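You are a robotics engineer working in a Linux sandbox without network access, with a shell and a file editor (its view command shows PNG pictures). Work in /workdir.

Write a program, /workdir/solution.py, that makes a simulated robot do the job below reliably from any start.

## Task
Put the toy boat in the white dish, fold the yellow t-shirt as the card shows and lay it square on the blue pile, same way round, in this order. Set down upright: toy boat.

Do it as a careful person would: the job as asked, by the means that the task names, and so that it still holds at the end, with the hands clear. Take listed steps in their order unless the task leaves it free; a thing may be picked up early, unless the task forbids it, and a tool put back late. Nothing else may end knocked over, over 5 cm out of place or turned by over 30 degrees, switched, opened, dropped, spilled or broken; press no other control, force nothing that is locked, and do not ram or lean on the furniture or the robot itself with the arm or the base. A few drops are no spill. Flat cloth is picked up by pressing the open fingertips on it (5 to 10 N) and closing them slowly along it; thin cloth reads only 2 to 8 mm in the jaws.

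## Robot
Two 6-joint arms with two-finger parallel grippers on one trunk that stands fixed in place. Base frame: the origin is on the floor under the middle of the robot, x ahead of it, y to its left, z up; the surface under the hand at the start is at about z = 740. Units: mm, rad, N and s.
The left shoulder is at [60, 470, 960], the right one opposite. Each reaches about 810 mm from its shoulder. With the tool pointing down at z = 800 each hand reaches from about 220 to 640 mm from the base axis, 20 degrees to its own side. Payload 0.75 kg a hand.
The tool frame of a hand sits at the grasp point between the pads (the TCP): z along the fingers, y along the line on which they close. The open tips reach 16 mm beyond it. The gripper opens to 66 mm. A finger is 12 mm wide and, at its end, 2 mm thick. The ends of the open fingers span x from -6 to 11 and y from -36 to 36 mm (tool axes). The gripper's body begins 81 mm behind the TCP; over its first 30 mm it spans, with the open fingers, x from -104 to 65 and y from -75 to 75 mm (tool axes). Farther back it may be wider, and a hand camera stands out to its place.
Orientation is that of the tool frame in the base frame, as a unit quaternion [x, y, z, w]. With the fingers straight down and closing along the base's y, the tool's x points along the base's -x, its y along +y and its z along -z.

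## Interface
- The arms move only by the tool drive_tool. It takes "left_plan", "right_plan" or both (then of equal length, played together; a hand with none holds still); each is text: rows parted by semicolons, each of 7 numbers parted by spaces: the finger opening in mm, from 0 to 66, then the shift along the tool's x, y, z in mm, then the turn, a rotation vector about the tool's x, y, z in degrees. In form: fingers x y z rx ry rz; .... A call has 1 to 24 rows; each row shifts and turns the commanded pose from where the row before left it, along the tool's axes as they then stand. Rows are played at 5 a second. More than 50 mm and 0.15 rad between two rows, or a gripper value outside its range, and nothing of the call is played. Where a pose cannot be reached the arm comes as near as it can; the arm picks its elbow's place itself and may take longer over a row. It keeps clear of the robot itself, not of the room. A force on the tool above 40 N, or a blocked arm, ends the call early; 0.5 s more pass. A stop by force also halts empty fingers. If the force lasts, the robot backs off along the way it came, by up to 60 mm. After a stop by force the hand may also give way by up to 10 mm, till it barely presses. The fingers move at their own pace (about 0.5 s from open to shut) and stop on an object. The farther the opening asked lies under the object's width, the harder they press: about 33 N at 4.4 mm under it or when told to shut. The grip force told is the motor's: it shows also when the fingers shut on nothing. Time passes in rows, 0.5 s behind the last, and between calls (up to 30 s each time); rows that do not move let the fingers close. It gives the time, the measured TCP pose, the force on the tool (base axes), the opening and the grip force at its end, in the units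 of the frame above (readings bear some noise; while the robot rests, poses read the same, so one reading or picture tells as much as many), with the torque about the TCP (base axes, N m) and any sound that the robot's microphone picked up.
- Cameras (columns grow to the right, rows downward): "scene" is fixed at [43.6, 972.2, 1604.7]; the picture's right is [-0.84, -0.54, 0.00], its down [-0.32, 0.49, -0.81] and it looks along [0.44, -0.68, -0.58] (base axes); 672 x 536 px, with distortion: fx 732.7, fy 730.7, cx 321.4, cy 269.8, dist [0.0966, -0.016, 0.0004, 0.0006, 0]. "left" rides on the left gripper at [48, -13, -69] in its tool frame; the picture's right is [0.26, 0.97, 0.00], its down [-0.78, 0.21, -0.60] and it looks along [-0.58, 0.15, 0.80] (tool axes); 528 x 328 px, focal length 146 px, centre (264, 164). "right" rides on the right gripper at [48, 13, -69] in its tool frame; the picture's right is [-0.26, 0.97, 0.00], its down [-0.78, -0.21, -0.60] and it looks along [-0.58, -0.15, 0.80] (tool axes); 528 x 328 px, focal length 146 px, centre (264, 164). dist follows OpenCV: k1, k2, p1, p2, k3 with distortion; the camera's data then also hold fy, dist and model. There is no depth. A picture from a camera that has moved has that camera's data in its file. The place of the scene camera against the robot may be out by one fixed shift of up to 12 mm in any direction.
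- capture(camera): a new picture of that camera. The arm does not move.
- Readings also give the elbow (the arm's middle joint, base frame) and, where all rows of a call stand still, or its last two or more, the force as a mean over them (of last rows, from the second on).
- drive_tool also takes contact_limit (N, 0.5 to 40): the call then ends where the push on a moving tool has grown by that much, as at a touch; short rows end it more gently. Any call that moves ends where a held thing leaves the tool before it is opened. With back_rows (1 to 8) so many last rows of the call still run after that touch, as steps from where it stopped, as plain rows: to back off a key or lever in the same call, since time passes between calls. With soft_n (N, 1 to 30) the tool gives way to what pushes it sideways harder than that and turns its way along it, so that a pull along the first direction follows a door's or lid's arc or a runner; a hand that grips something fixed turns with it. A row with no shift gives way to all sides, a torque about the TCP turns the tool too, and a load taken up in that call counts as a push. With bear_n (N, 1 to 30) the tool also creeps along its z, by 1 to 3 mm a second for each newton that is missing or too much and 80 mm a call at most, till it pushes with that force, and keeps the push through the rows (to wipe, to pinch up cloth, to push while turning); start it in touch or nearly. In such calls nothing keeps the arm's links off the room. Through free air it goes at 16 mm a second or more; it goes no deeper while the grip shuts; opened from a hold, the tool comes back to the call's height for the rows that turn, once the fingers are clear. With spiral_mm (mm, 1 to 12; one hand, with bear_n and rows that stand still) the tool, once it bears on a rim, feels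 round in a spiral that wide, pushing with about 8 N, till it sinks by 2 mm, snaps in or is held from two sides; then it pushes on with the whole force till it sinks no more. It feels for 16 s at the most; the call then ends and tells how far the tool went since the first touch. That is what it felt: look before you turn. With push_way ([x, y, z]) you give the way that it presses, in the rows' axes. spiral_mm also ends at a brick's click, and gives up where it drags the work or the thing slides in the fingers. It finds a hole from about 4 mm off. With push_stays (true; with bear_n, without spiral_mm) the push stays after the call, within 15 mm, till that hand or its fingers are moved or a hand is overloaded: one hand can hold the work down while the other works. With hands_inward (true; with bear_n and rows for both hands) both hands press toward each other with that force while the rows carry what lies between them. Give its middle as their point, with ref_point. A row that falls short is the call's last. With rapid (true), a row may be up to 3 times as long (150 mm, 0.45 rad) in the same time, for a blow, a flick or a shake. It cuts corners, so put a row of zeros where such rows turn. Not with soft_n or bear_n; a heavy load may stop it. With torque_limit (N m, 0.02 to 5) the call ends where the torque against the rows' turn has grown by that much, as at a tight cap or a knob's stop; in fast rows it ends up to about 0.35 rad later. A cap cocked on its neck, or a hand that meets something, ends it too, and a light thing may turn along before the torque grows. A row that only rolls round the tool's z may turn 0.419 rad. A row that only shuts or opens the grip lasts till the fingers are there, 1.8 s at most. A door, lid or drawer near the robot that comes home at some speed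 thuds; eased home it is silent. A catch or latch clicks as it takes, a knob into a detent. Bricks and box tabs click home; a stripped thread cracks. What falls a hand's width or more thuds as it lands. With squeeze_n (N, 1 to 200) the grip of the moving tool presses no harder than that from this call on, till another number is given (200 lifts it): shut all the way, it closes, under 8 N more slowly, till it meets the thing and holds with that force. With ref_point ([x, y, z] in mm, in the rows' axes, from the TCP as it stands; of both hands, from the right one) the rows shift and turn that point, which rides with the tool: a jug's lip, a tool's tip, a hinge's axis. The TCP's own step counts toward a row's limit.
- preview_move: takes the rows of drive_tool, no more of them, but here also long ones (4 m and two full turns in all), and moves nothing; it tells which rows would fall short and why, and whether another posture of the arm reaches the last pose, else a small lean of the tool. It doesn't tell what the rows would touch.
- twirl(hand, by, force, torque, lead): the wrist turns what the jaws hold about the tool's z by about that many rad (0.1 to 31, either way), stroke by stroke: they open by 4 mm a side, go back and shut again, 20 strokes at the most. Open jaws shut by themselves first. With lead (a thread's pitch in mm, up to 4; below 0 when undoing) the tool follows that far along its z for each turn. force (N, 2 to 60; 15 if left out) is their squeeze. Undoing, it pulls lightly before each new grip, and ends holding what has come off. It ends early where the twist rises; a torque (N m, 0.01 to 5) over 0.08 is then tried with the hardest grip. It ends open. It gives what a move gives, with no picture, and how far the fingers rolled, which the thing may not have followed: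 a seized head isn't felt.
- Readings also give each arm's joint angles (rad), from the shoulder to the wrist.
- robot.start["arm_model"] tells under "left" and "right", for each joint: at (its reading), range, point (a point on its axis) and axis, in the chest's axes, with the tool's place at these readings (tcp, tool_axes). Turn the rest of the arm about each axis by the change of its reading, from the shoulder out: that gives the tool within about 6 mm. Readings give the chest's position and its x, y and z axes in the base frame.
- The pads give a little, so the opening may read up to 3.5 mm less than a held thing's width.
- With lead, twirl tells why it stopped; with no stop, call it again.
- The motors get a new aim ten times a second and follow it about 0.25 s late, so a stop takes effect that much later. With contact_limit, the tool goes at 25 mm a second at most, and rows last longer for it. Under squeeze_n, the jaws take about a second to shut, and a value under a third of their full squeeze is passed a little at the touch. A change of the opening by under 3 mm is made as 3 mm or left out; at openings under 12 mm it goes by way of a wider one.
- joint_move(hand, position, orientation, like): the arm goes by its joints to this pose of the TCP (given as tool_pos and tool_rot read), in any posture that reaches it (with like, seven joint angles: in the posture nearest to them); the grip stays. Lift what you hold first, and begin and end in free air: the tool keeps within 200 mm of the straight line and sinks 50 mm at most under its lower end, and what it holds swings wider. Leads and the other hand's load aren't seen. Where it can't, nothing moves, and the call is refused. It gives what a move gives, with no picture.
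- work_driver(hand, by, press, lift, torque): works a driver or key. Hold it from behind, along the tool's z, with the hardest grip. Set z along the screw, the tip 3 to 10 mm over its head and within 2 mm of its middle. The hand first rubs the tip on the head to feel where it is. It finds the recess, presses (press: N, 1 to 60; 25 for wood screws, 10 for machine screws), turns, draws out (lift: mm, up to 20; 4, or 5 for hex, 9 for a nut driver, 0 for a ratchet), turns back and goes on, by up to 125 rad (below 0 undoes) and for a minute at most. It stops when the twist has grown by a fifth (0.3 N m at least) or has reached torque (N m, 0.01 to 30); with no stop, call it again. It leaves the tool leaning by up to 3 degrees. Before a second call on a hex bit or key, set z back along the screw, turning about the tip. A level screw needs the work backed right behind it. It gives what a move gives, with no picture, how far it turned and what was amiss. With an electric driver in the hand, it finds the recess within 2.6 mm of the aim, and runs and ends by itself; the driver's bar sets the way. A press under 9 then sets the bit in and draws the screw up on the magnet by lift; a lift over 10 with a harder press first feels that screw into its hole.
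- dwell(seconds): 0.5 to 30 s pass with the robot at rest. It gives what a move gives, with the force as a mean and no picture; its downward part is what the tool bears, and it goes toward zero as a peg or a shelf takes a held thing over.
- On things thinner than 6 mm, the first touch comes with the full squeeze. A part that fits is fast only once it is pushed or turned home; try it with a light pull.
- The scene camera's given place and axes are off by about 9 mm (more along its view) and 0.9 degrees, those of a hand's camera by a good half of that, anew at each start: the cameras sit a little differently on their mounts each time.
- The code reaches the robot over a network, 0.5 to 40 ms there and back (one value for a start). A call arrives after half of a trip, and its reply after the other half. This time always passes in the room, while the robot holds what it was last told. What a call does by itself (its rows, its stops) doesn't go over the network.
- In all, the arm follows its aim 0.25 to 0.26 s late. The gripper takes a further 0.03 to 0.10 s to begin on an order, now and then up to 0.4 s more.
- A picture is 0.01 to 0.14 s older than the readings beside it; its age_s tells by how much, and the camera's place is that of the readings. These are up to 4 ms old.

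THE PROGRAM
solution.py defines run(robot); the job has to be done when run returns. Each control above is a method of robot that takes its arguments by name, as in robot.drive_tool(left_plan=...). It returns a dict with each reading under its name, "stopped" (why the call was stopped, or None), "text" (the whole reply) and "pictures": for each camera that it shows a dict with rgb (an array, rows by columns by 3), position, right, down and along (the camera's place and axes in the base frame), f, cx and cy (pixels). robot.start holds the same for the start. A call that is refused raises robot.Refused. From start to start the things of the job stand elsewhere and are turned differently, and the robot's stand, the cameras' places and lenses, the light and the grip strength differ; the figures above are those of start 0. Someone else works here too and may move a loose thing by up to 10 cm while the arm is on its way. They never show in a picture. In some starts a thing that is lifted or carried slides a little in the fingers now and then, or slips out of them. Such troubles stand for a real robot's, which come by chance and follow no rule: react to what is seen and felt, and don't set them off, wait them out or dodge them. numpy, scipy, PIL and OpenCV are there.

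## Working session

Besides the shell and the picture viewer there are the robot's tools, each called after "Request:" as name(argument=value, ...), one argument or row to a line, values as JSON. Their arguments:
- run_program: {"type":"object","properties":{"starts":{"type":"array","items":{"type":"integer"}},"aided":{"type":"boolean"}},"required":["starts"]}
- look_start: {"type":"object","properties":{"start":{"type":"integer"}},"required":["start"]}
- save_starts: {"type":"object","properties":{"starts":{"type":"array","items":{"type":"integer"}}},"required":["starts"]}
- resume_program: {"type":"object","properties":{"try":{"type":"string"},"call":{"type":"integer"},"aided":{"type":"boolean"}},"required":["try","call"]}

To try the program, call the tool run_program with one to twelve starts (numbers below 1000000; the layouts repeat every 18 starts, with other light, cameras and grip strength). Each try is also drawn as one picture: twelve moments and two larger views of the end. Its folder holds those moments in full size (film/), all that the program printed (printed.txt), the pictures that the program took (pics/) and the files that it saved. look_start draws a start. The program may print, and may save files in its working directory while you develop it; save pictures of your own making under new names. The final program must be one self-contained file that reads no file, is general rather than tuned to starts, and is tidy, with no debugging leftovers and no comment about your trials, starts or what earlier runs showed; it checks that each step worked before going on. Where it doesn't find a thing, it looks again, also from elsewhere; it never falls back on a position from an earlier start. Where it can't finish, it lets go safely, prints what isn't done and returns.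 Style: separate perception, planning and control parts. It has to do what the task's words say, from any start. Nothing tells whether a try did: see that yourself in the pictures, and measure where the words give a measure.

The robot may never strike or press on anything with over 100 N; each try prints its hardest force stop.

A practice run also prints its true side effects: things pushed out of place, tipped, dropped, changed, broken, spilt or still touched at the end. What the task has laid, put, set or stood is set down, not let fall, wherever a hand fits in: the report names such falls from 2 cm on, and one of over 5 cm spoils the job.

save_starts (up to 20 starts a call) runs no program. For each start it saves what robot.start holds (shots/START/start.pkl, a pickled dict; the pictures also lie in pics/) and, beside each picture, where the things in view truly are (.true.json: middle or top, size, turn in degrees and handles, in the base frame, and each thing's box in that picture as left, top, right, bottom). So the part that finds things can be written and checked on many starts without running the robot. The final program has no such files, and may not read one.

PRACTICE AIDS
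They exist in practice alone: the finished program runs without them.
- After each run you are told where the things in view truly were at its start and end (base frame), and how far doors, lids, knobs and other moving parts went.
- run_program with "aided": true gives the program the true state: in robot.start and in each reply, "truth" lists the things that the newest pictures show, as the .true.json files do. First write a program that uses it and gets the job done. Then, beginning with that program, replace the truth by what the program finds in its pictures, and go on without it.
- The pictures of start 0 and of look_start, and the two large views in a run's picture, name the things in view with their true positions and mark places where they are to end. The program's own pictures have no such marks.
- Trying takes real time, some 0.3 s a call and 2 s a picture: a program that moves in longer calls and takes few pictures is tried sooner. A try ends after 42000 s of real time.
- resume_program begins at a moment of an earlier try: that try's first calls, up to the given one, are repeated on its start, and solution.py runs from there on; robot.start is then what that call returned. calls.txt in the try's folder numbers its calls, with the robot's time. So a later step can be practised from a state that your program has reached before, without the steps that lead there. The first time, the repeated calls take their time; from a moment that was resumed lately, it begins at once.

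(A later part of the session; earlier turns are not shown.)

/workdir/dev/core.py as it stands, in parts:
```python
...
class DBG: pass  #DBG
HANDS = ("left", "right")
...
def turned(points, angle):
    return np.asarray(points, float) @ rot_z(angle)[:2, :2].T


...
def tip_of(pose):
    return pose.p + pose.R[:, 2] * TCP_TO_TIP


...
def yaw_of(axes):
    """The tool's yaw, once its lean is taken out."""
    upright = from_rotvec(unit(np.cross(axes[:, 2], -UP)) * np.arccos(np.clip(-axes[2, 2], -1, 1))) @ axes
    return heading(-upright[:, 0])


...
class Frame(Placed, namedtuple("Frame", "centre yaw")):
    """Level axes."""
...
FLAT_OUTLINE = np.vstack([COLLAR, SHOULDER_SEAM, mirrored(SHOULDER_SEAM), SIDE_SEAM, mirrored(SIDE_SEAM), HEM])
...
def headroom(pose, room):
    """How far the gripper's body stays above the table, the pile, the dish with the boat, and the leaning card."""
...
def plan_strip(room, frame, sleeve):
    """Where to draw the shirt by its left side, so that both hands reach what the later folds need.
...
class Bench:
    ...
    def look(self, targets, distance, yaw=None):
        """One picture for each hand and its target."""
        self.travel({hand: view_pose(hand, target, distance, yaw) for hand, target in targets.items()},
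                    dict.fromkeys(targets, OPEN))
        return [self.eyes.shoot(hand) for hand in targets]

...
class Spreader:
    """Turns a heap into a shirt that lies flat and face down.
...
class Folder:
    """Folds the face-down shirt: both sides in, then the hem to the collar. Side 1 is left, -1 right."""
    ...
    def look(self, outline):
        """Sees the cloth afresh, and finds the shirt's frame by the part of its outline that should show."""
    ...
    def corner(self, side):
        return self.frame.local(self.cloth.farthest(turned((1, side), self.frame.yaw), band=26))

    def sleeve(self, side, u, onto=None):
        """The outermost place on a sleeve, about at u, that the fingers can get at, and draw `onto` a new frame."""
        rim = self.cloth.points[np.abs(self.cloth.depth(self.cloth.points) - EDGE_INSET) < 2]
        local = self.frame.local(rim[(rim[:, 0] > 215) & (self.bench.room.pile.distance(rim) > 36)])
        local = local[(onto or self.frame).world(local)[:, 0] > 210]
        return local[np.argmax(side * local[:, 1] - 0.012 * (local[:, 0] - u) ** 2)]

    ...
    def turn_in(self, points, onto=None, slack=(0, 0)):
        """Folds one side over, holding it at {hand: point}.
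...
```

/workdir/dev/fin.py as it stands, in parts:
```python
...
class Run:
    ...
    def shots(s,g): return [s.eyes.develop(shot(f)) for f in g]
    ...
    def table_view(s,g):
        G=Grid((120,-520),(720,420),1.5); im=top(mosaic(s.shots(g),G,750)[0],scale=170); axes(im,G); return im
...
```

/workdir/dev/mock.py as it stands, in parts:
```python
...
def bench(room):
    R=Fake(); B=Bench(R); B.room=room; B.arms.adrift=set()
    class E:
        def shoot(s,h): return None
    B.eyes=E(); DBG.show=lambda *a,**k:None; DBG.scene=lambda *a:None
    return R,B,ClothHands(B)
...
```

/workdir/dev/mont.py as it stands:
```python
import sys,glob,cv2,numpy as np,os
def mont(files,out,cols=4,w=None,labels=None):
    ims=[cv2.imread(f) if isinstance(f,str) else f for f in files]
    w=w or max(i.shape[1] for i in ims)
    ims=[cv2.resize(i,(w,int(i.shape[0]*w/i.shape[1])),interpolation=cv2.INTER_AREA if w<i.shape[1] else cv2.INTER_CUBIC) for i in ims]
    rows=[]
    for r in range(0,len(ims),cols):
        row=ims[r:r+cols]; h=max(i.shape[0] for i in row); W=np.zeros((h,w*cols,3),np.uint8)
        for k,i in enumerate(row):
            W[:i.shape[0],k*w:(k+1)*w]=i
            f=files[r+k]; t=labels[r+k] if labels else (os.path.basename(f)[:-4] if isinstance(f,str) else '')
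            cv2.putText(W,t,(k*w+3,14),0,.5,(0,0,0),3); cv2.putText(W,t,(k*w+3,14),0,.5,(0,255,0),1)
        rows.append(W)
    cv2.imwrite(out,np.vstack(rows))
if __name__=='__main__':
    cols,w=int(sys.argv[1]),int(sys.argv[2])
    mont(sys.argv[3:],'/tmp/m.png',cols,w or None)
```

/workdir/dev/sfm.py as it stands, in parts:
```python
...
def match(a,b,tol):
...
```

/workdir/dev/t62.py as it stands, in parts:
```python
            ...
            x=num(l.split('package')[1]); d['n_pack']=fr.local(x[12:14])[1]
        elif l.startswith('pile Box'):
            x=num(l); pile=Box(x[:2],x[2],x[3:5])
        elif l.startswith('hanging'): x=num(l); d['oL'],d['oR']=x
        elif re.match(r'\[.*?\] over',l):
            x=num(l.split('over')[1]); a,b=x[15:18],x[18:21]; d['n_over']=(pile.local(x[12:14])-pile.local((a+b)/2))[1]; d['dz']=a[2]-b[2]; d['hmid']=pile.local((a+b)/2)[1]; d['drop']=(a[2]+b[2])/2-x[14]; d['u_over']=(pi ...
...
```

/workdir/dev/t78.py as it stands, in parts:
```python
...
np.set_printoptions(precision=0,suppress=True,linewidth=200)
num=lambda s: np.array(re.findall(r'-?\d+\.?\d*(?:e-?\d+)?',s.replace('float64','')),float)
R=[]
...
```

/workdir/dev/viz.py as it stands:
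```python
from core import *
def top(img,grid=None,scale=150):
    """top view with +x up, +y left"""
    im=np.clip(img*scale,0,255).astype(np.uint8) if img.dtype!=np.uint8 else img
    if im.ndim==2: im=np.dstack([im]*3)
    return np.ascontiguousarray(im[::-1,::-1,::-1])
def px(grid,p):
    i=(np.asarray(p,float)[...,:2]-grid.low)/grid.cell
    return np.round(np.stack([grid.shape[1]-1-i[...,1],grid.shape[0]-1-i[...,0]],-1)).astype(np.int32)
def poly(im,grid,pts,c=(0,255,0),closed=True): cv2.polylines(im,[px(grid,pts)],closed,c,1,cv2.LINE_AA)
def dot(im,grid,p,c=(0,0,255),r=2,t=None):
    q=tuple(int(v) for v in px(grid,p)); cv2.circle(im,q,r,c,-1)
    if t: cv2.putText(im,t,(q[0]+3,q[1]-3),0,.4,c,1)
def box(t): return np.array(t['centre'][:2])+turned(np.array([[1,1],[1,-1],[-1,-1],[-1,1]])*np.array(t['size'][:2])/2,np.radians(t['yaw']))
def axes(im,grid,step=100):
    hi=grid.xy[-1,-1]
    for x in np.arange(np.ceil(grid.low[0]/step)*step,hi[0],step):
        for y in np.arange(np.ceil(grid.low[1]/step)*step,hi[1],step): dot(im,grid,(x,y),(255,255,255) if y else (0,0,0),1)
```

View /tmp/m.png

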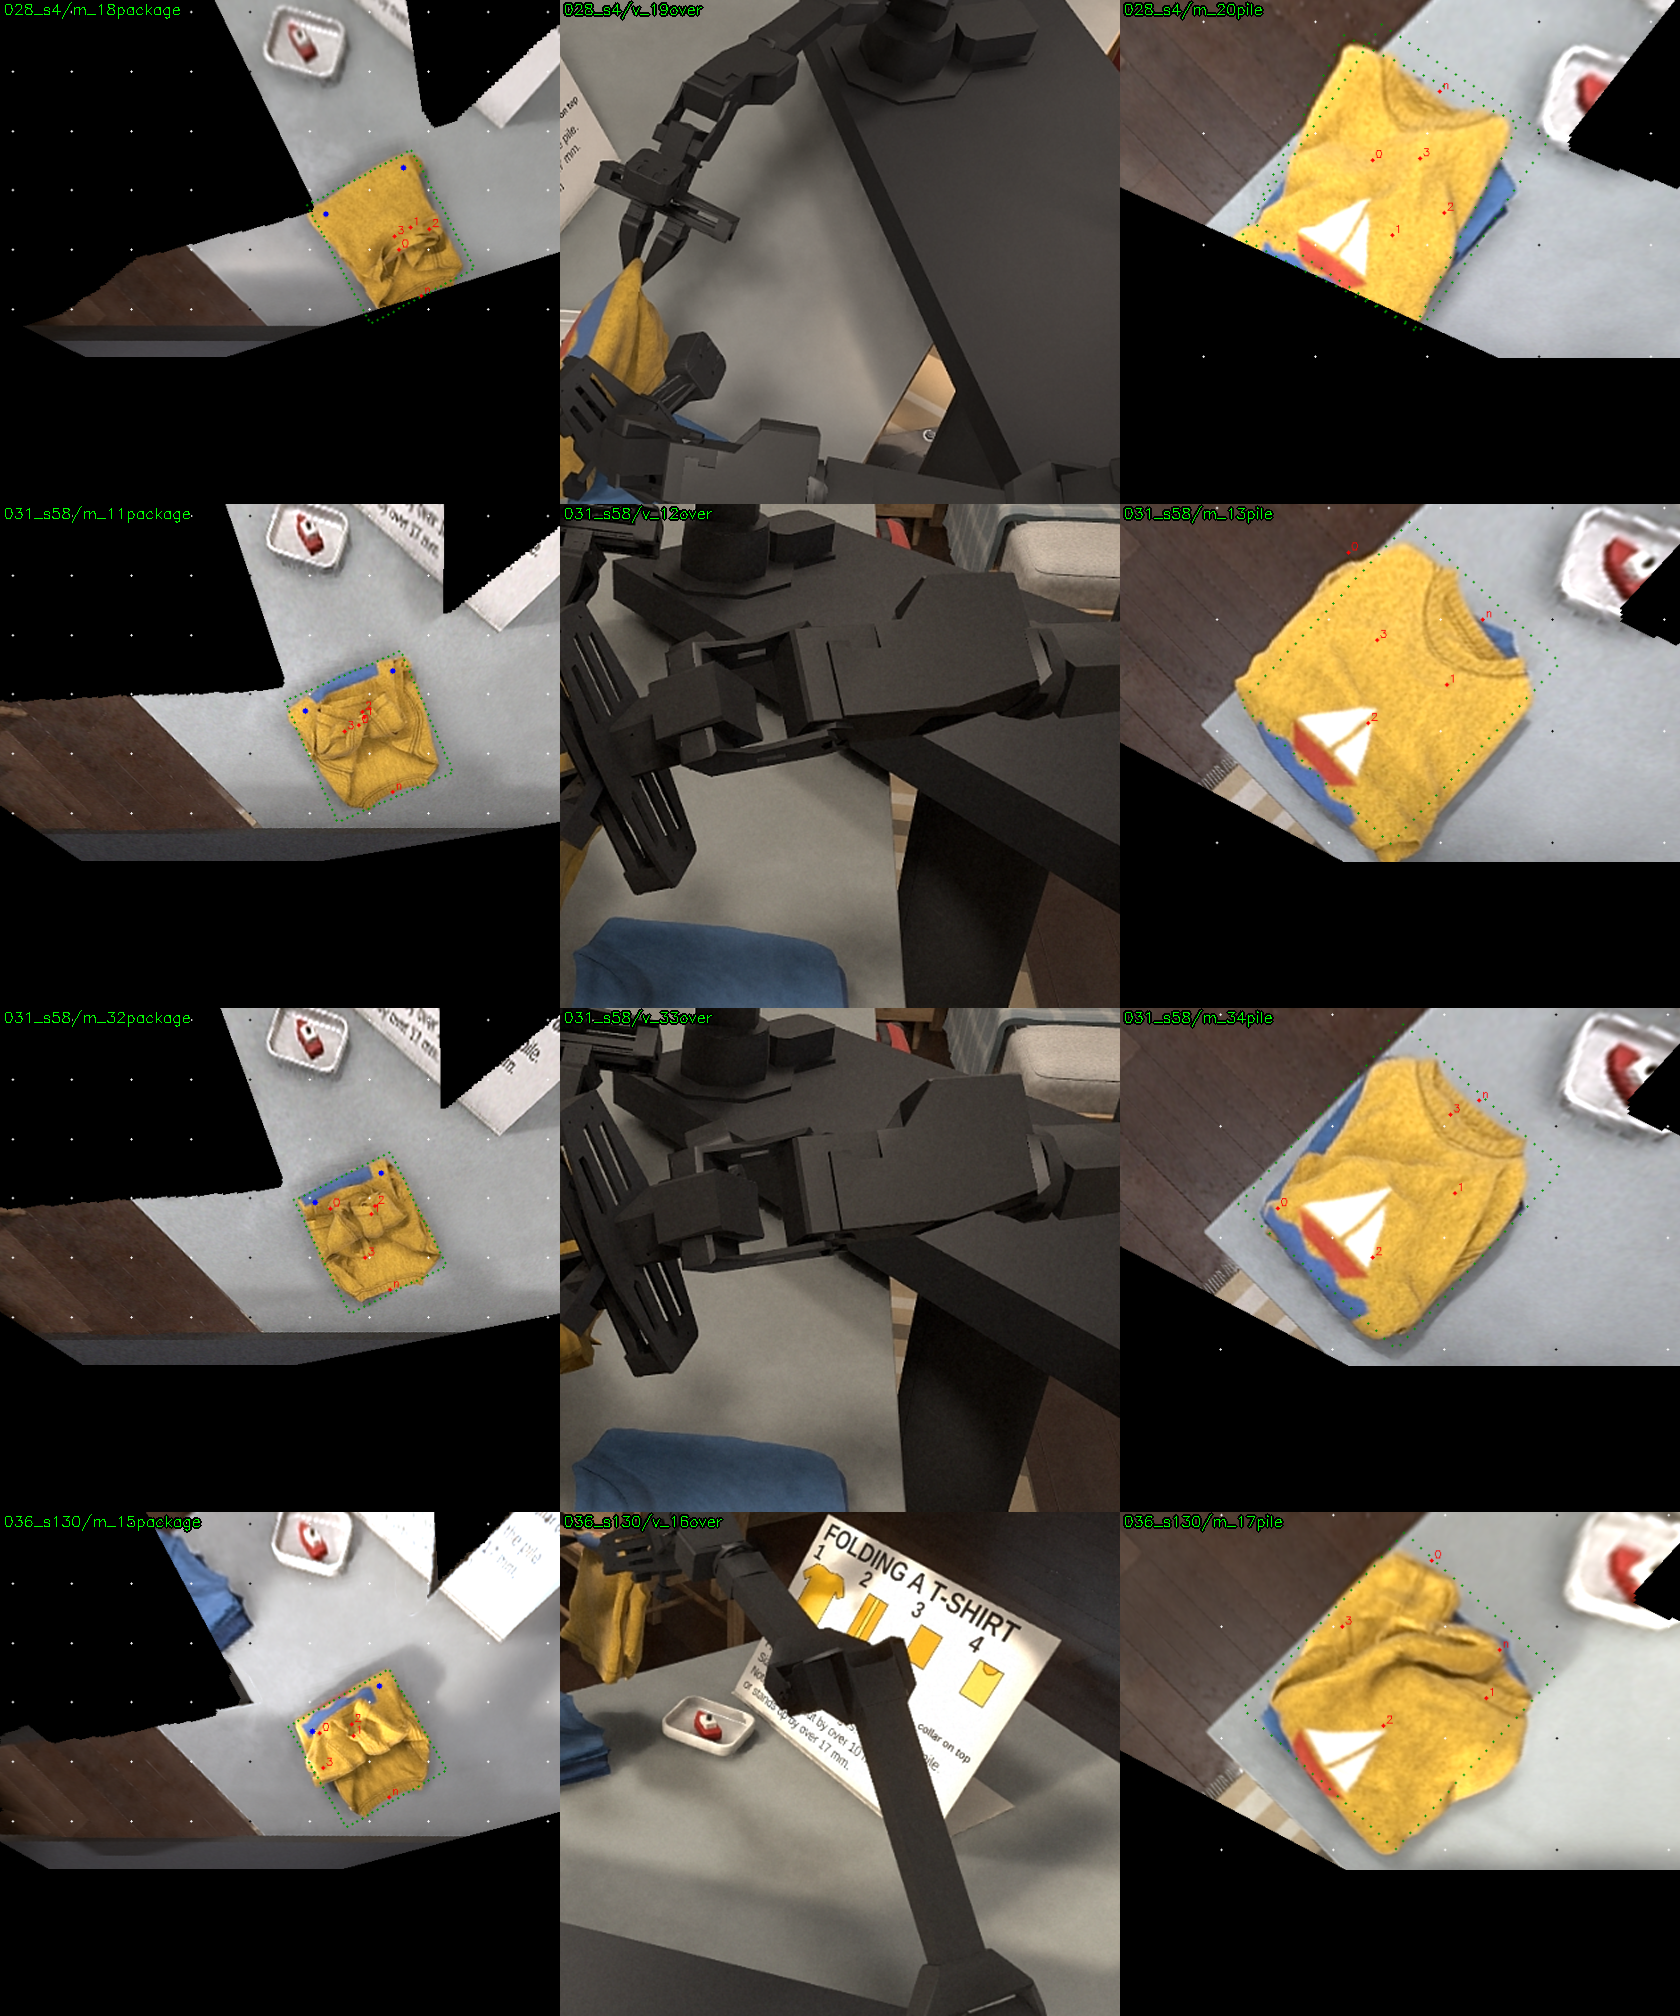

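```bash
cd /workdir/dev; cat > t80.py <<'EOF'
import glob,re,numpy as np,sys
from core import *
np.set_printoptions(precision=0,suppress=True,linewidth=220)
num=lambda s: np.array(re.findall(r'-?\d+\.?\d*(?:e-?\d+)?',s.replace('float64','')),float)
for f in sorted(glob.glob('../runs/03[1-9]*/out.txt')+glob.glob('../runs/04*/out.txt')):
    no=int(re.search(r'start(\d+)',f).group(1))
    if not re.search(sys.argv[1],f) and no%18!=4: continue
    for l in open(f):
        if l.startswith('pile Box'): n=num(l); pile=Frame(n[:2],n[2])
        elif l.startswith('hanging'): hg=num(l)
        elif re.match(r'\[.*?\] over',l):
            n=num(l)[3:]
            if len(n)<23: row=None; continue
            P=n[:21].reshape(7,3); mid=(P[5]+P[6])/2; loc=np.column_stack([turned(P[:,:2]-mid[:2],-pile.yaw),P[:,2]-mid[2]]); row=(f[8:-8].ljust(13),'*' if no%18==4 else ' ',loc[0],loc[1],'n',loc[4],'L',loc[5],(hg*10),n[21:23]*10)
        elif l.startswith('laid') and row: n=num(l); print(*row,n[[3,7]]*10)
EOF
python3 t80.py '03[56]'; diff <(grep -A22 'def plan_fold_grasps' src_035/p55_clothplan.py) <(grep -A22 'def plan_fold_grasps' src/p55_clothplan.py); ls -d src*; ls ../runs/031_start58/*.py
```

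```text
031_start58   * [ -11.  108. -175.] [ -18.  -27. -131.] n [   8.  -13. -181.] L [-2. 85. -4.] [76. 74.] [71. 71.] [71. 74.]
031_start58   * [-50.  76. -64.] [ -13.  -21. -130.] n [  26.   15. -189.] L [-0. 64. -3.] [69. 78.] [64. 76.] [62. 76.]
035_start108    [ -11.   38. -162.] [ -17.  -65. -153.] n [   7.   -6. -179.] L [ 5. 78.  3.] [84. 81.] [84. 77.] [84. 77.]
035_start108    [ -10.   32. -163.] [  -2.  -39. -156.] n [   3.   14. -174.] L [ 2. 78.  2.] [79. 75.] [77. 73.] [77. 75.]
035_start110    [ -22.   34. -187.] [ -24.  -20. -148.] n [  11.    7. -177.] L [ 3. 64. -0.] [65. 75.] [62. 70.] [62. 70.]
035_start110    [ -18.   34. -172.] [  -5.  -51. -145.] n [  21.  -23. -170.] L [ 4. 67. -3.] [62. 81.] [60. 75.] [62. 73.]
035_start111    [ -14.   30. -173.] [ -18.  -37. -135.] n [   5.  -13. -167.] L [ 1. 61. -3.] [85. 88.] [80. 80.] [85. 80.]
035_start113    [  -9.   27. -184.] [   1.  -35. -149.] n [  12.   17. -171.] L [ 4. 68.  2.] [68. 70.] [65. 65.] [68. 65.]
035_start115    [  -6.   26. -182.] [  -9.  -56. -142.] n [   9.   14. -181.] L [ 2. 75.  2.] [82. 80.] [80. 78.] [82. 80.]
035_start116    [ -16.   34. -188.] [ -11.  -28. -158.] n [  16.    7. -187.] L [ 2. 68.  0.] [64. 72.] [64. 68.] [64. 68.]
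035_start117    [  -6.   40. -171.] [ -13.  -19. -143.] n [   2.   21. -176.] L [ 3. 72.  0.] [66. 73.] [66. 70.] [66. 70.]
035_start117    [ -11.   27. -174.] [  27.  -51. -131.] n [  30.  -19. -182.] L [ 4. 69. -4.] [73. 80.] [70. 77.] [70. 73.]
035_start118    [ -20.   58. -150.] [  -8.  -40. -147.] n [  14.   15. -177.] L [ 6. 72.  5.] [66. 77.] [66. 73.] [66. 73.]
035_start118    [ -19.   44. -147.] [ -14.  -55. -125.] n [  -0.   -4. -170.] L [ 1. 74.  2.] [70. 75.] [70. 66.] [73. 66.]
035_start121    [ -17.   45. -159.] [ -19.  -32. -161.] n [   3.   44. -177.] L [ 6. 80.  3.] [61. 65.] [61. 61.] [65. 61.]
035_start125    [ -25.   29. -182.] [ -23.  -62. -129.] n [  12.  -25. -191.] L [  1.  68. -13.] [84. 68.] [80. 64.] [80. 64.]
036_start126    [  -9.   23. -168.] [ -10.  -30. -142.] n [  13.   -4. -177.] L [ 3. 69. -6.] [84. 76.] [84. 76.] [84. 76.]
036_start126    [ -14.   37. -163.] [ -10.  -20. -149.] n [  18.   16. -168.] L [ 3. 65. -0.] [72. 84.] [72. 80.] [76. 80.]
036_start127    [ -21.    0. -178.] [  -4.  -21. -114.] n [   4.    2. -172.] L [ 2. 73. -4.] [78. 81.] [74. 74.] [78. 74.]
036_start127    [ -13.   22. -164.] [  -9.  -15. -135.] n [  12.   11. -181.] L [ 4. 65. -3.] [67. 70.] [63. 67.] [67. 67.]
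036_start128    [ -17.   62. -167.] [ -21.   -3. -118.] n [  21.   29. -190.] L [ 3. 64. -6.] [74. 84.] [71. 84.] [74. 84.]
036_start128    [ -13.   51. -178.] [  -7.   -1. -130.] n [  13.   26. -188.] L [ 1. 73. -0.] [65. 78.] [62. 74.] [65. 74.]
036_start130  * [  -1.   64. -186.] [ -21.  -28. -148.] n [  15.    4. -167.] L [ 1. 74. -5.] [73. 86.] [62. 77.] [33. 77.]
036_start131    [ -23.   40. -166.] [ -21.  -35. -147.] n [  -3.   -0. -173.] L [ 1. 75. -1.] [76. 73.] [73. 69.] [78. 65.]
036_start131    [ -26.   49. -173.] [  -7.  -36. -145.] n [   8.   -1. -183.] L [ 2. 79.  0.] [69. 82.] [68. 73.] [68. 73.]
036_start132    [ -27.   34. -150.] [ -23.  -20. -136.] n [  -7.    6. -182.] L [ 3. 68. -7.] [76. 79.] [73. 76.] [75. 76.]
036_start132    [ -43.   43. -155.] [ -24.  -72. -133.] n [  14.  -17. -179.] L [ 4. 78. -2.] [63. 79.] [61. 76.] [61. 78.]
036_start133    [ -12.   14. -190.] [  -2.  -56. -150.] n [  11.  -14. -168.] L [-0. 72. -6.] [76. 64.] [76. 64.] [76. 64.]
036_start137    [ -12.   48. -180.] [ -18.  -56. -150.] n [  10.    9. -182.] L [ 5. 72. -2.] [74. 85.] [70. 78.] [70. 78.]
036_start137    [ -15.   23. -160.] [  -8.  -55. -130.] n [  19.  -18. -184.] L [ 7. 66. -3.] [74. 78.] [74. 74.] [74. 74.]
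036_start138    [  -5.   53. -159.] [ -23.  -30. -142.] n [  10.    2. -181.] L [ 5. 72.  2.] [70. 78.] [65. 73.] [68. 76.]
036_start138    [ -16.   63. -153.] [   5.  -27. -126.] n [  27.   -1. -181.] L [ 1. 78. -1.] [70. 84.] [70. 81.] [70. 81.]
036_start140    [  -1.   20. -175.] [  -1.  -27. -134.] n [  19.  -15. -178.] L [ 4. 68. -8.] [80. 71.] [78. 69.] [78. 69.]
036_start140    [ -14.   44. -171.] [   5.  -51. -121.] n [  23.  -15. -184.] L [ 3. 66. -9.] [76. 80.] [73. 78.] [76. 78.]
036_start141    [ -10.   34. -144.] [ -35.  -19. -126.] n [   4.    4. -192.] L [ 2. 74.  2.] [68. 74.] [68. 74.] [68. 74.]
036_start141    [ -20.   38. -159.] [  -3.  -23. -137.] n [  10.   -5. -175.] L [ 1. 73.  2.] [71. 84.] [71. 81.] [71. 81.]
036_start142    [  -0.   40. -183.] [ -26.  -12. -132.] n [  20.    9. -173.] L [ 6. 65. -5.] [76. 72.] [76. 68.] [80. 68.]
036_start142    [ -10.   17. -174.] [   5.  -34. -142.] n [  22.   -7. -182.] L [ 5. 70. -5.] [72. 76.] [72. 68.] [72. 72.]
12,16c12,19
< def laying_paths(frame, package, grasps):
<     """For each hand, the (u, v, height) on the pile that lay the hanging package down taut, collar first."""
<     grips = {hand: (frame.local(grasp.point)[0] + 6, package.local(grasp.point)[1] - 4 * MIRROR[hand])
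<              for hand, grasp in grasps.items()}
<     collar = 57 + np.mean([length for length, _ in grips.values()]) / 2
---
> def laying_paths(collar, holds):
>     """For each hand, the (u, v, height) on the pile that lay the package down taut, collar first.
> 
>     It hangs from `holds`, {hand: point}, with the collar straight under their middle.
>     """
>     frame = Frame(collar, heading(sum(holds.values()) / 2 - collar))
>     grips = {hand: frame.local(point) + (6, -4 * MIRROR[hand]) for hand, point in holds.items()}
>     far_end = 55 + np.mean([length for length, _ in grips.values()]) / 2
19c22
<         first, last = collar - 9, collar - length
---
>         first, last = far_end - 9, far_end - length
21,23d23
<                                 (last + 16, v, 44), (last, v, 20)])
<     return paths
< 
src
src_026
src_028
src_029
src_030
src_031
src_032
src_033
src_034
src_035
src_036
src_037
src_tmp
../runs/031_start58/solution.py
```

```bash
cd /workdir/dev; cat harness.py; python3 - <<'EOF'
from fin import *
r=Run('037_start146'); print(r.room.pile)
ims=[];L=[]
for g in r.groups:
    if 60<num(g[0])<300 and len(g)>1: ims.append(r.table_view(g)[:,30:]); L.append('%d'%num(g[0]))
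mont(ims,'/tmp/m.png',4,450,L)
EOF
sed -n '176,204p' ../runs/037_start148/calls.txt | tr '\n' ';'
```

```text
import re,os,sys,time,pickle,json
os.environ['OMP_NUM_THREADS']=os.environ['OPENBLAS_NUM_THREADS']='1'
import numpy as np, cv2
cv2.setNumThreads(1)
np.set_printoptions(precision=1,suppress=True,linewidth=220)
class Spy:
    def __init__(s,robot):
        s._r=robot; s.start=robot.start; s.Refused=robot.Refused; s.n=0; s.t0=time.time(); s.t=robot.start.get('time_s',0)
        s.truth={}; s._truth(robot.start); s.f=open('calls.log','w',buffering=1); s.limit=1e9; s.tx=open('texts.log','w',buffering=1)
        sys.stdout=open('out.txt','w',buffering=1)
        s.no=int(os.getcwd().split('start')[-1].split('_')[0])
    def _truth(s,r):
        seen=set()
        for t in r.get('truth',[]):
            k=t['name']+('_top' if 'top' in t else '')
            if k=='folded blue t-shirt' and t['centre'][2]<760: continue
            s.truth[k]=t
    def __getattr__(s,name):
        f=getattr(s._r,name)
        def g(**kw):
            if time.time()-s.t0>s.limit: raise SystemExit
            r=f(**kw); s.n+=1; s._truth(r); s.t=r.get('time_s',s.t); s.last=r
            s.f.write(json.dumps(dict(n=s.n,name=name,real=round(time.time()-s.t0,1),kw=kw,r={k:v for k,v in r.items() if k not in('pictures','text','truth')},shirt=s.truth.get('yellow t-shirt') if name=='capture' else None))+'\n')
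            if name!='capture': s.tx.write(f'{s.n} {name} '+' '.join(k for k in kw if 'plan' not in k)+' | '+' / '.join(l for l in r.get('text','').split('\n') if not re.match(r'(left|right|chest|time_s|truth)[_ :]',l))[:600]+'\n')
            if r.get('stopped'): s.say('STOPPED',r['stopped'])
            return r
        return g
    def say(s,*a): print(f'[{s.n} t={s.t} r={time.time()-s.t0:.0f}]',*a)
Box(centre=array([355.28988647, 195.82771301]), yaw=np.float64(0.19424094976677822), size=array([220.31033325, 179.10017395]))
176 211.1 s drive_tool;177 212.4 s drive_tool;178 214.2 s drive_tool;179 218.3 s drive_tool;180 221.0 s drive_tool;181 221.7 s drive_tool;182 222.5 s joint_move;183 223.2 s drive_tool;184 224.0 s joint_move;185 226.5 s drive_tool;186 226.5 s capture;187 227.9 s drive_tool;188 227.9 s capture;189 229.9 s drive_tool;190 229.9 s capture;191 231.2 s drive_tool;192 231.2 s capture;193 233.6 s drive_tool;194 234.5 s drive_tool;195 235.3 s drive_tool;196 236.3 s drive_tool;197 237.6 s drive_tool;198 239.8 s drive_tool;199 240.9 s drive_tool;200 244.5 s drive_tool;201 249.1 s drive_tool;202 249.8 s drive_tool;203 250.5 s drive_tool;204 251.8 s drive_tool;
```

View /tmp/m.png

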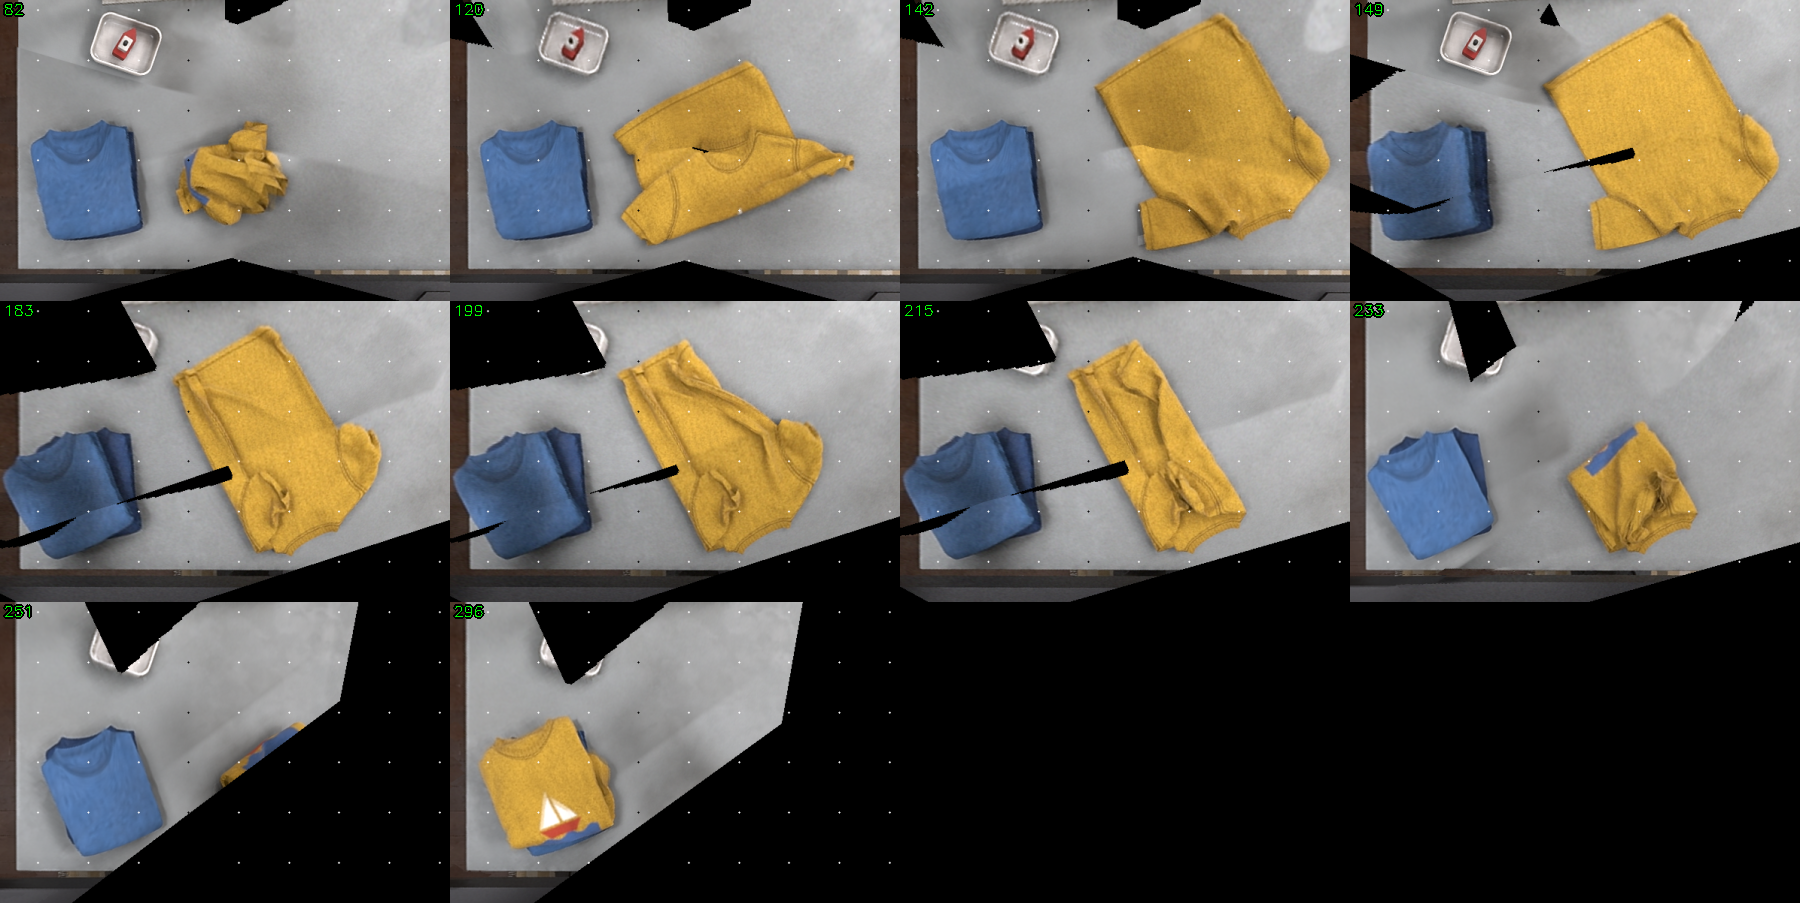

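```bash
cd /workdir/dev; cat t14.py; ls ../runs/037_start146/film; sed -n '122,160p' ../runs/037_start146/calls.txt | tr '\n' ';'; ls ../runs/037_start146/pics | grep json | sort -n | sed -n '38,52p' | tr '\n' ' '
```

```text
from mock import *
rng=np.random.default_rng(int(sys.argv[1]) if len(sys.argv)>1 else 0)
for s,room in {n%18:r for n,r in sorted(pickle.load(open('rooms2.pkl','rb')).items())}.items():
    R,B,C=bench(room); o=io.StringIO(); err=''; t0=time.time(); DBG.variant=s%3; DBG.lift_first=s%2; DBG.R=R; R.truth={}
    with contextlib.redirect_stdout(o):
        try:
            S=Spreader(B,C); f=S.flat
            hf=Frame(np.array([720.,-150])+rng.normal(0,15,2),np.pi+rng.normal(0,0.2))
            S.lay_flat(plan_hem_grasps(fake(hf.world(SHIRT_FOOTPRINT)),room,hf,True)) if takeable(room,plan_hem_grasps(fake(hf.world(SHIRT_FOOTPRINT)),room,hf,True)) else print('nolay again')
            f=Frame(f.centre+rng.normal(0,8,2)+(14,-15),f.yaw+rng.normal(0.04,0.03))
            F=Folder(B,C,f)
            def look(outline):
                F.view(90); F.view(340)
                F.cloth=fake(F.frame.world(SHIRT_FOOTPRINT if outline is not STRIP_OUTLINE else [(0,93),(430,73),(430,-70),(0,-93),(100,-115),(150,-93)][:4]))
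            F.look=look; F.sides(); F.trim(); F.hem(); f=F.frame
            box=Box(f.world((112,0)),f.yaw,V(222,182)); c=fake(box.corners()); c.shots=[]; C0=core.Cloth; core.Cloth=lambda *a: c
            pk=F.package(); core.Cloth=C0
            K=Stacker(B,C); K.find_pile=lambda covered=0: K.view(B.room.pile); K.turn_over(*pk); K.view(B.room.pile); R.no=s; DBG.close=(np.pi,np.pi/2)[s%2]; DBG.wide=26; DBG.neaten=lambda *a:0; DBG.ahead=0.3; it=iter([25,-25,0,0,0]); K.inspect=lambda: (K.view(B.room.pile),(fake(B.room.pile.world([(112,50),(85,93),(-110,93),(-110,-93),(85,-93),(112,-50)])),B.room.pile.world((95,next(it)))))[1]; core.worst_flaw=lambda *a:(1,''); K.neaten()
            d=B.room.pile.local(K.home.centre)[1] if K.home else 0
            p=B.room.pile; core.yellow_mask=lambda *a,it=iter([CLOTH.fill(p.corners())]): next(it,np.zeros(CLOTH.shape,bool))
            pp=K.push_pile; ds=[]; K.push_pile=lambda pl:(pp(pl),ds.append(round(K.home.local(pl.centre)[1]))); K.clear(); K.return_pile(); B.withdraw()
            err=' off %.0f %s q5 %.2f'%(d,ds,max(abs(inverse(h,p[h])[5]) for p in R.trace for h in HANDS))+''.join(l for l in o.getvalue().splitlines() if 'again' in l)
        except Exception as e: err=' '.join(l.split(', in ')[-1] for l in traceback.format_exc().splitlines() if ', in ' in l)+repr(e)+o.getvalue()[-200:]
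    print(s,f.centre,round(np.degrees(f.yaw)),'t %.0f held %.0f near %.0f'%(R.t,R.held,min([hand_gap(*p.values()) for p in R.trace]+[999])),round(time.time()-t0,1),err)
00_0s.png
01_23s.png
02_52s.png
03_69s.png
04_94s.png
05_118s.png
06_152s.png
07_189s.png
08_237s.png
09_280s.png
10_348s.png
11_412s.png
122 139.3 s capture;123 141.1 s drive_tool;124 141.1 s capture;125 141.1 s capture;126 143.0 s drive_tool;127 143.0 s capture;128 145.0 s drive_tool;129 145.0 s capture;130 146.7 s drive_tool;131 146.7 s capture;132 148.8 s drive_tool;133 148.9 s capture;134 151.8 s drive_tool;135 152.8 s drive_tool;136 153.7 s drive_tool;137 154.7 s drive_tool;138 156.0 s drive_tool;139 157.6 s drive_tool;140 159.2 s drive_tool;141 160.1 s drive_tool;142 160.9 s joint_move;143 162.4 s drive_tool;144 163.6 s drive_tool;145 164.3 s drive_tool;146 165.2 s drive_tool;147 166.6 s drive_tool;148 170.0 s drive_tool;149 172.5 s drive_tool;150 177.1 s drive_tool;151 179.4 s drive_tool;152 180.3 s drive_tool;153 181.1 s joint_move;154 182.0 s drive_tool;155 182.8 s joint_move;156 185.2 s drive_tool;157 185.2 s capture;158 186.7 s drive_tool;159 186.8 s capture;160 188.9 s drive_tool;124_right.json 142_left.json 143_right.json 145_left.json 146_right.json 149_left.json 151_left.json 153_right.json 155_right.json 183_right.json 185_right.json 199_right.json 201_right.json 215_right.json 217_right.json 
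```

View /workdir/runs/037_start146/film.png

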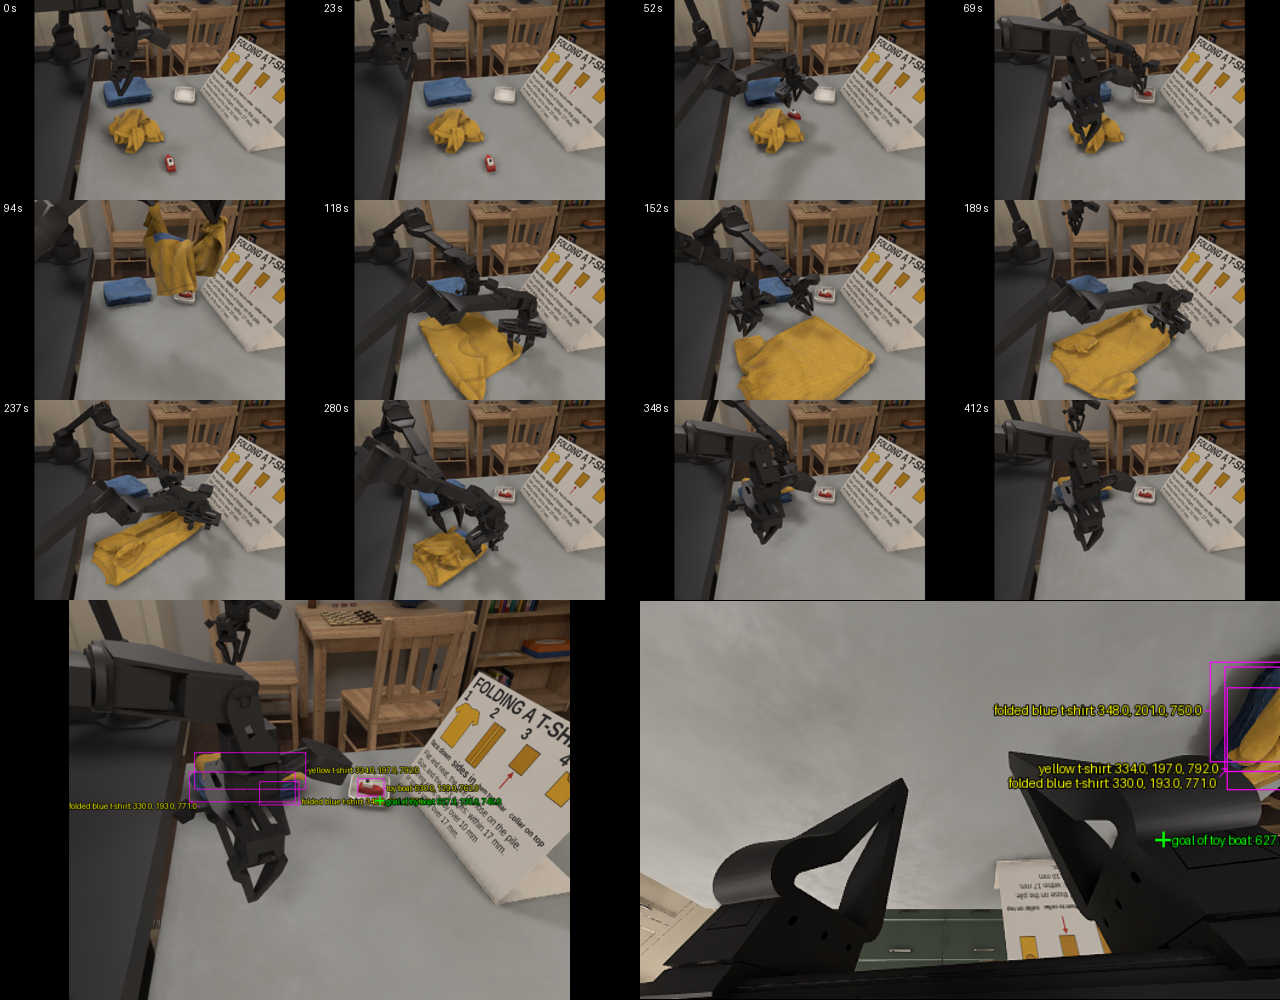

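```bash
cd /workdir/dev; cat mock.py; cat > t81.py <<'EOF'
from mock import *
import fin
r=fin.Run('037_start146'); S=r.shots([f for f in r.F if fin.num(f) in (153,155)])
for miss in (None,'left','right'):
    R,B,C=bench(r.room); DBG.R=R; R.truth={}
    o=io.StringIO()
    with contextlib.redirect_stdout(o):
        sp=Spreader(B,C); F=Folder(B,C,sp.flat); F.view=lambda u:[S[u>100]]; F.look(FLAT_OUTLINE); F.look(FLAT_OUTLINE)
        ps=C._press_and_shut; n=[0]
        def p2(*a):
            ps(*a); n[0]+=1
            if n[0]==1 and miss: B.arms.opening[miss]=0.5
        C._press_and_shut=p2
        strip = plan_strip(B.room, F.frame, F.sleeve(1, 130)); k=len(R.trace)
        F.turn_in({"right": F.sleeve(1, 130, strip), "left": F.corner(1)}, strip)
    print(miss,[l for l in o.getvalue().splitlines() if 'shut' in l])
    for h in HANDS:
        hr=[headroom(p[h],B.room) for p in R.trace[k:]]; i=np.argmin(hr); p=R.trace[k+i][h]; print('  ',h,np.round(hr).astype(int)[::3],tip_of(p),p.R[:,2],np.degrees(yaw_of(p.R)))
EOF
python3 t81.py
```

```text
from exp import *
import io,contextlib,core
class Fake:
    """A robot that follows its commands exactly; records the closest approach of the two grippers."""
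    class Refused(Exception): pass
    def __init__(s):
        s.P={h:parked(h) for h in HANDS}; s.o={h:66. for h in HANDS}; s.t=0.; s.held=0.; s.start=s.last=s.reply(); s.near=1e9; s.lean=0; s.trace=[]
    def reply(s):
        r={'time_s':s.t,'stopped':None,'text':''}
        for h in HANDS: r.update({h+'_tool_pos':s.P[h].p,h+'_tool_rot':Rotation.from_matrix(s.P[h].R).as_quat(),h+'_opening':max(s.o[h],3.),h+'_wrist_force':[0,0,0],h+'_grasp_force':0})
        s.last=r; return r
    def drive_tool(s,**kw):
        rows={h:[np.array(r.split(),float) for r in kw[h+'_plan'].split(';')] for h in HANDS if h+'_plan' in kw}
        n=len(list(rows.values())[0]); k=3 if kw.get('rapid') else 1; t=s.t
        for i in range(n):
            for h in rows:
                r=rows[h][i]; assert norm(r[1:4])<=50*k and np.radians(norm(r[4:]))<=0.15*k,(r,kw.keys())
                s.P[h]=Pose(s.P[h].p+s.P[h].R@r[1:4],s.P[h].R@from_rotvec(np.radians(r[4:]))); s.o[h]=r[0]
            b={h:[s.P[h].p+s.P[h].R@np.array(c) for c in itertools.product((-90,0,65),(-70,0,70),(-85,-130))] for h in HANDS}
            s.near=min(s.near,norm(np.array(b['left'])[:,None]-np.array(b['right'])).min()); s.trace.append(dict(s.P))
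        s.t+=n*0.2+0.5
        if min(s.o.values())<1: s.held+=s.t-t
        return s.reply()
    def joint_move(s,hand,position,orientation):
        s.P[hand]=Pose(np.array(position),Rotation.from_quat(orientation).as_matrix()); s.t+=0.8; return s.reply()
def bench(room):
    R=Fake(); B=Bench(R); B.room=room; B.arms.adrift=set()
    class E:
        def shoot(s,h): return None
    B.eyes=E(); DBG.show=lambda *a,**k:None; DBG.scene=lambda *a:None
    return R,B,ClothHands(B)
def fake(poly):
    c=Cloth.__new__(Cloth); c.mask=CLOTH.fill(np.asarray(poly,float)); c.points=CLOTH.xy[c.mask]; c.depth_map=CLOTH.depth(c.mask); return c
rooms=unp('/workdir/dev/rooms.pkl'); DBG.variant=0
DBG.hands=lambda *a:None; DBG.lift_first=0
None ["  shut 1.5 ('right', 3.0, 0, array([ 253.1, -120.2,  740. ]), array([0. , 0. , 3.4]), 31, 14) ('left', 3.0, 0, array([535.7, -31.5, 740. ]), array([-0. ,  0. ,  3.4]), -29, 38) "]
   left [265 157 117  67  29  20  21  24  41  17   5  38  63  91 107  87  62  45  77] [518.4  45.9 763.1] [ 0.5 -0.3 -0.8] -28.42704856889947
   right [291 230 160 114  76  67  68  72  85  75  65  95 138 166 172 153 118  89 127] [220.9 -19.5 765. ] [-0.4 -0.1 -0.9] 32.413992997224334
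left ["  shut 1.5 ('right', 3.0, 0, array([ 253.1, -120.2,  740. ]), array([0. , 0. , 3.4]), 31, 14) ('left', 3.0, 0, array([535.7, -31.5, 740. ]), array([-0. ,  0. ,  3.4]), -29, 38) ", "  shut 2.3 ('left', 3.0, 0, array([544.5, -36.8, 740. ]), array([ 0. , -0. ,  2.2]), -60, 41) FIRM"]
   left [265 157 117  67  29  20  21  24  25  95 145  61  32  14  14  16  17  18  35  -4  -1  30  59 113 112  95  71  45  45] [523.8  34.2 762.1] [ 0.3 -0.6 -0.8] -60.452697393054486
   right [291 230 160 114  76  67  68  72  73  73  73  73  73  73  73  73  73  73  82  73  63  89 115 161 176 164 132  89  95] [220.9 -19.5 765. ] [-0.4 -0.1 -0.9] 31.766499169904225
right ["  shut 1.5 ('right', 3.0, 0, array([ 253.1, -120.2,  740. ]), array([0. , 0. , 3.4]), 31, 14) ('left', 3.0, 0, array([535.7, -31.5, 740. ]), array([-0. ,  0. ,  3.4]), -29, 38) ", "  shut 2.3 ('right', 3.0, 0, array([ 257.6, -129.6,  740. ]), array([-0. , -0. ,  2.2]), 45, 10) FIRM"]
   left [265 157 117  67  29  20  21  24  25  25  25  25  25  25  25  25  25  25  42  12   5  38  63  91 107  87  63  45  77] [517.5  49.7 763.4] [ 0.5 -0.3 -0.8] -28.393870751601412
   right [291 230 160 114  76  67  68  72  73 131 209 122  93  75  75  77  78  79  88  77  67  97 136 166 172 153 118  89 127] [220.9 -19.5 765. ] [-0.4 -0.1 -0.9] 46.38136254178365
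```

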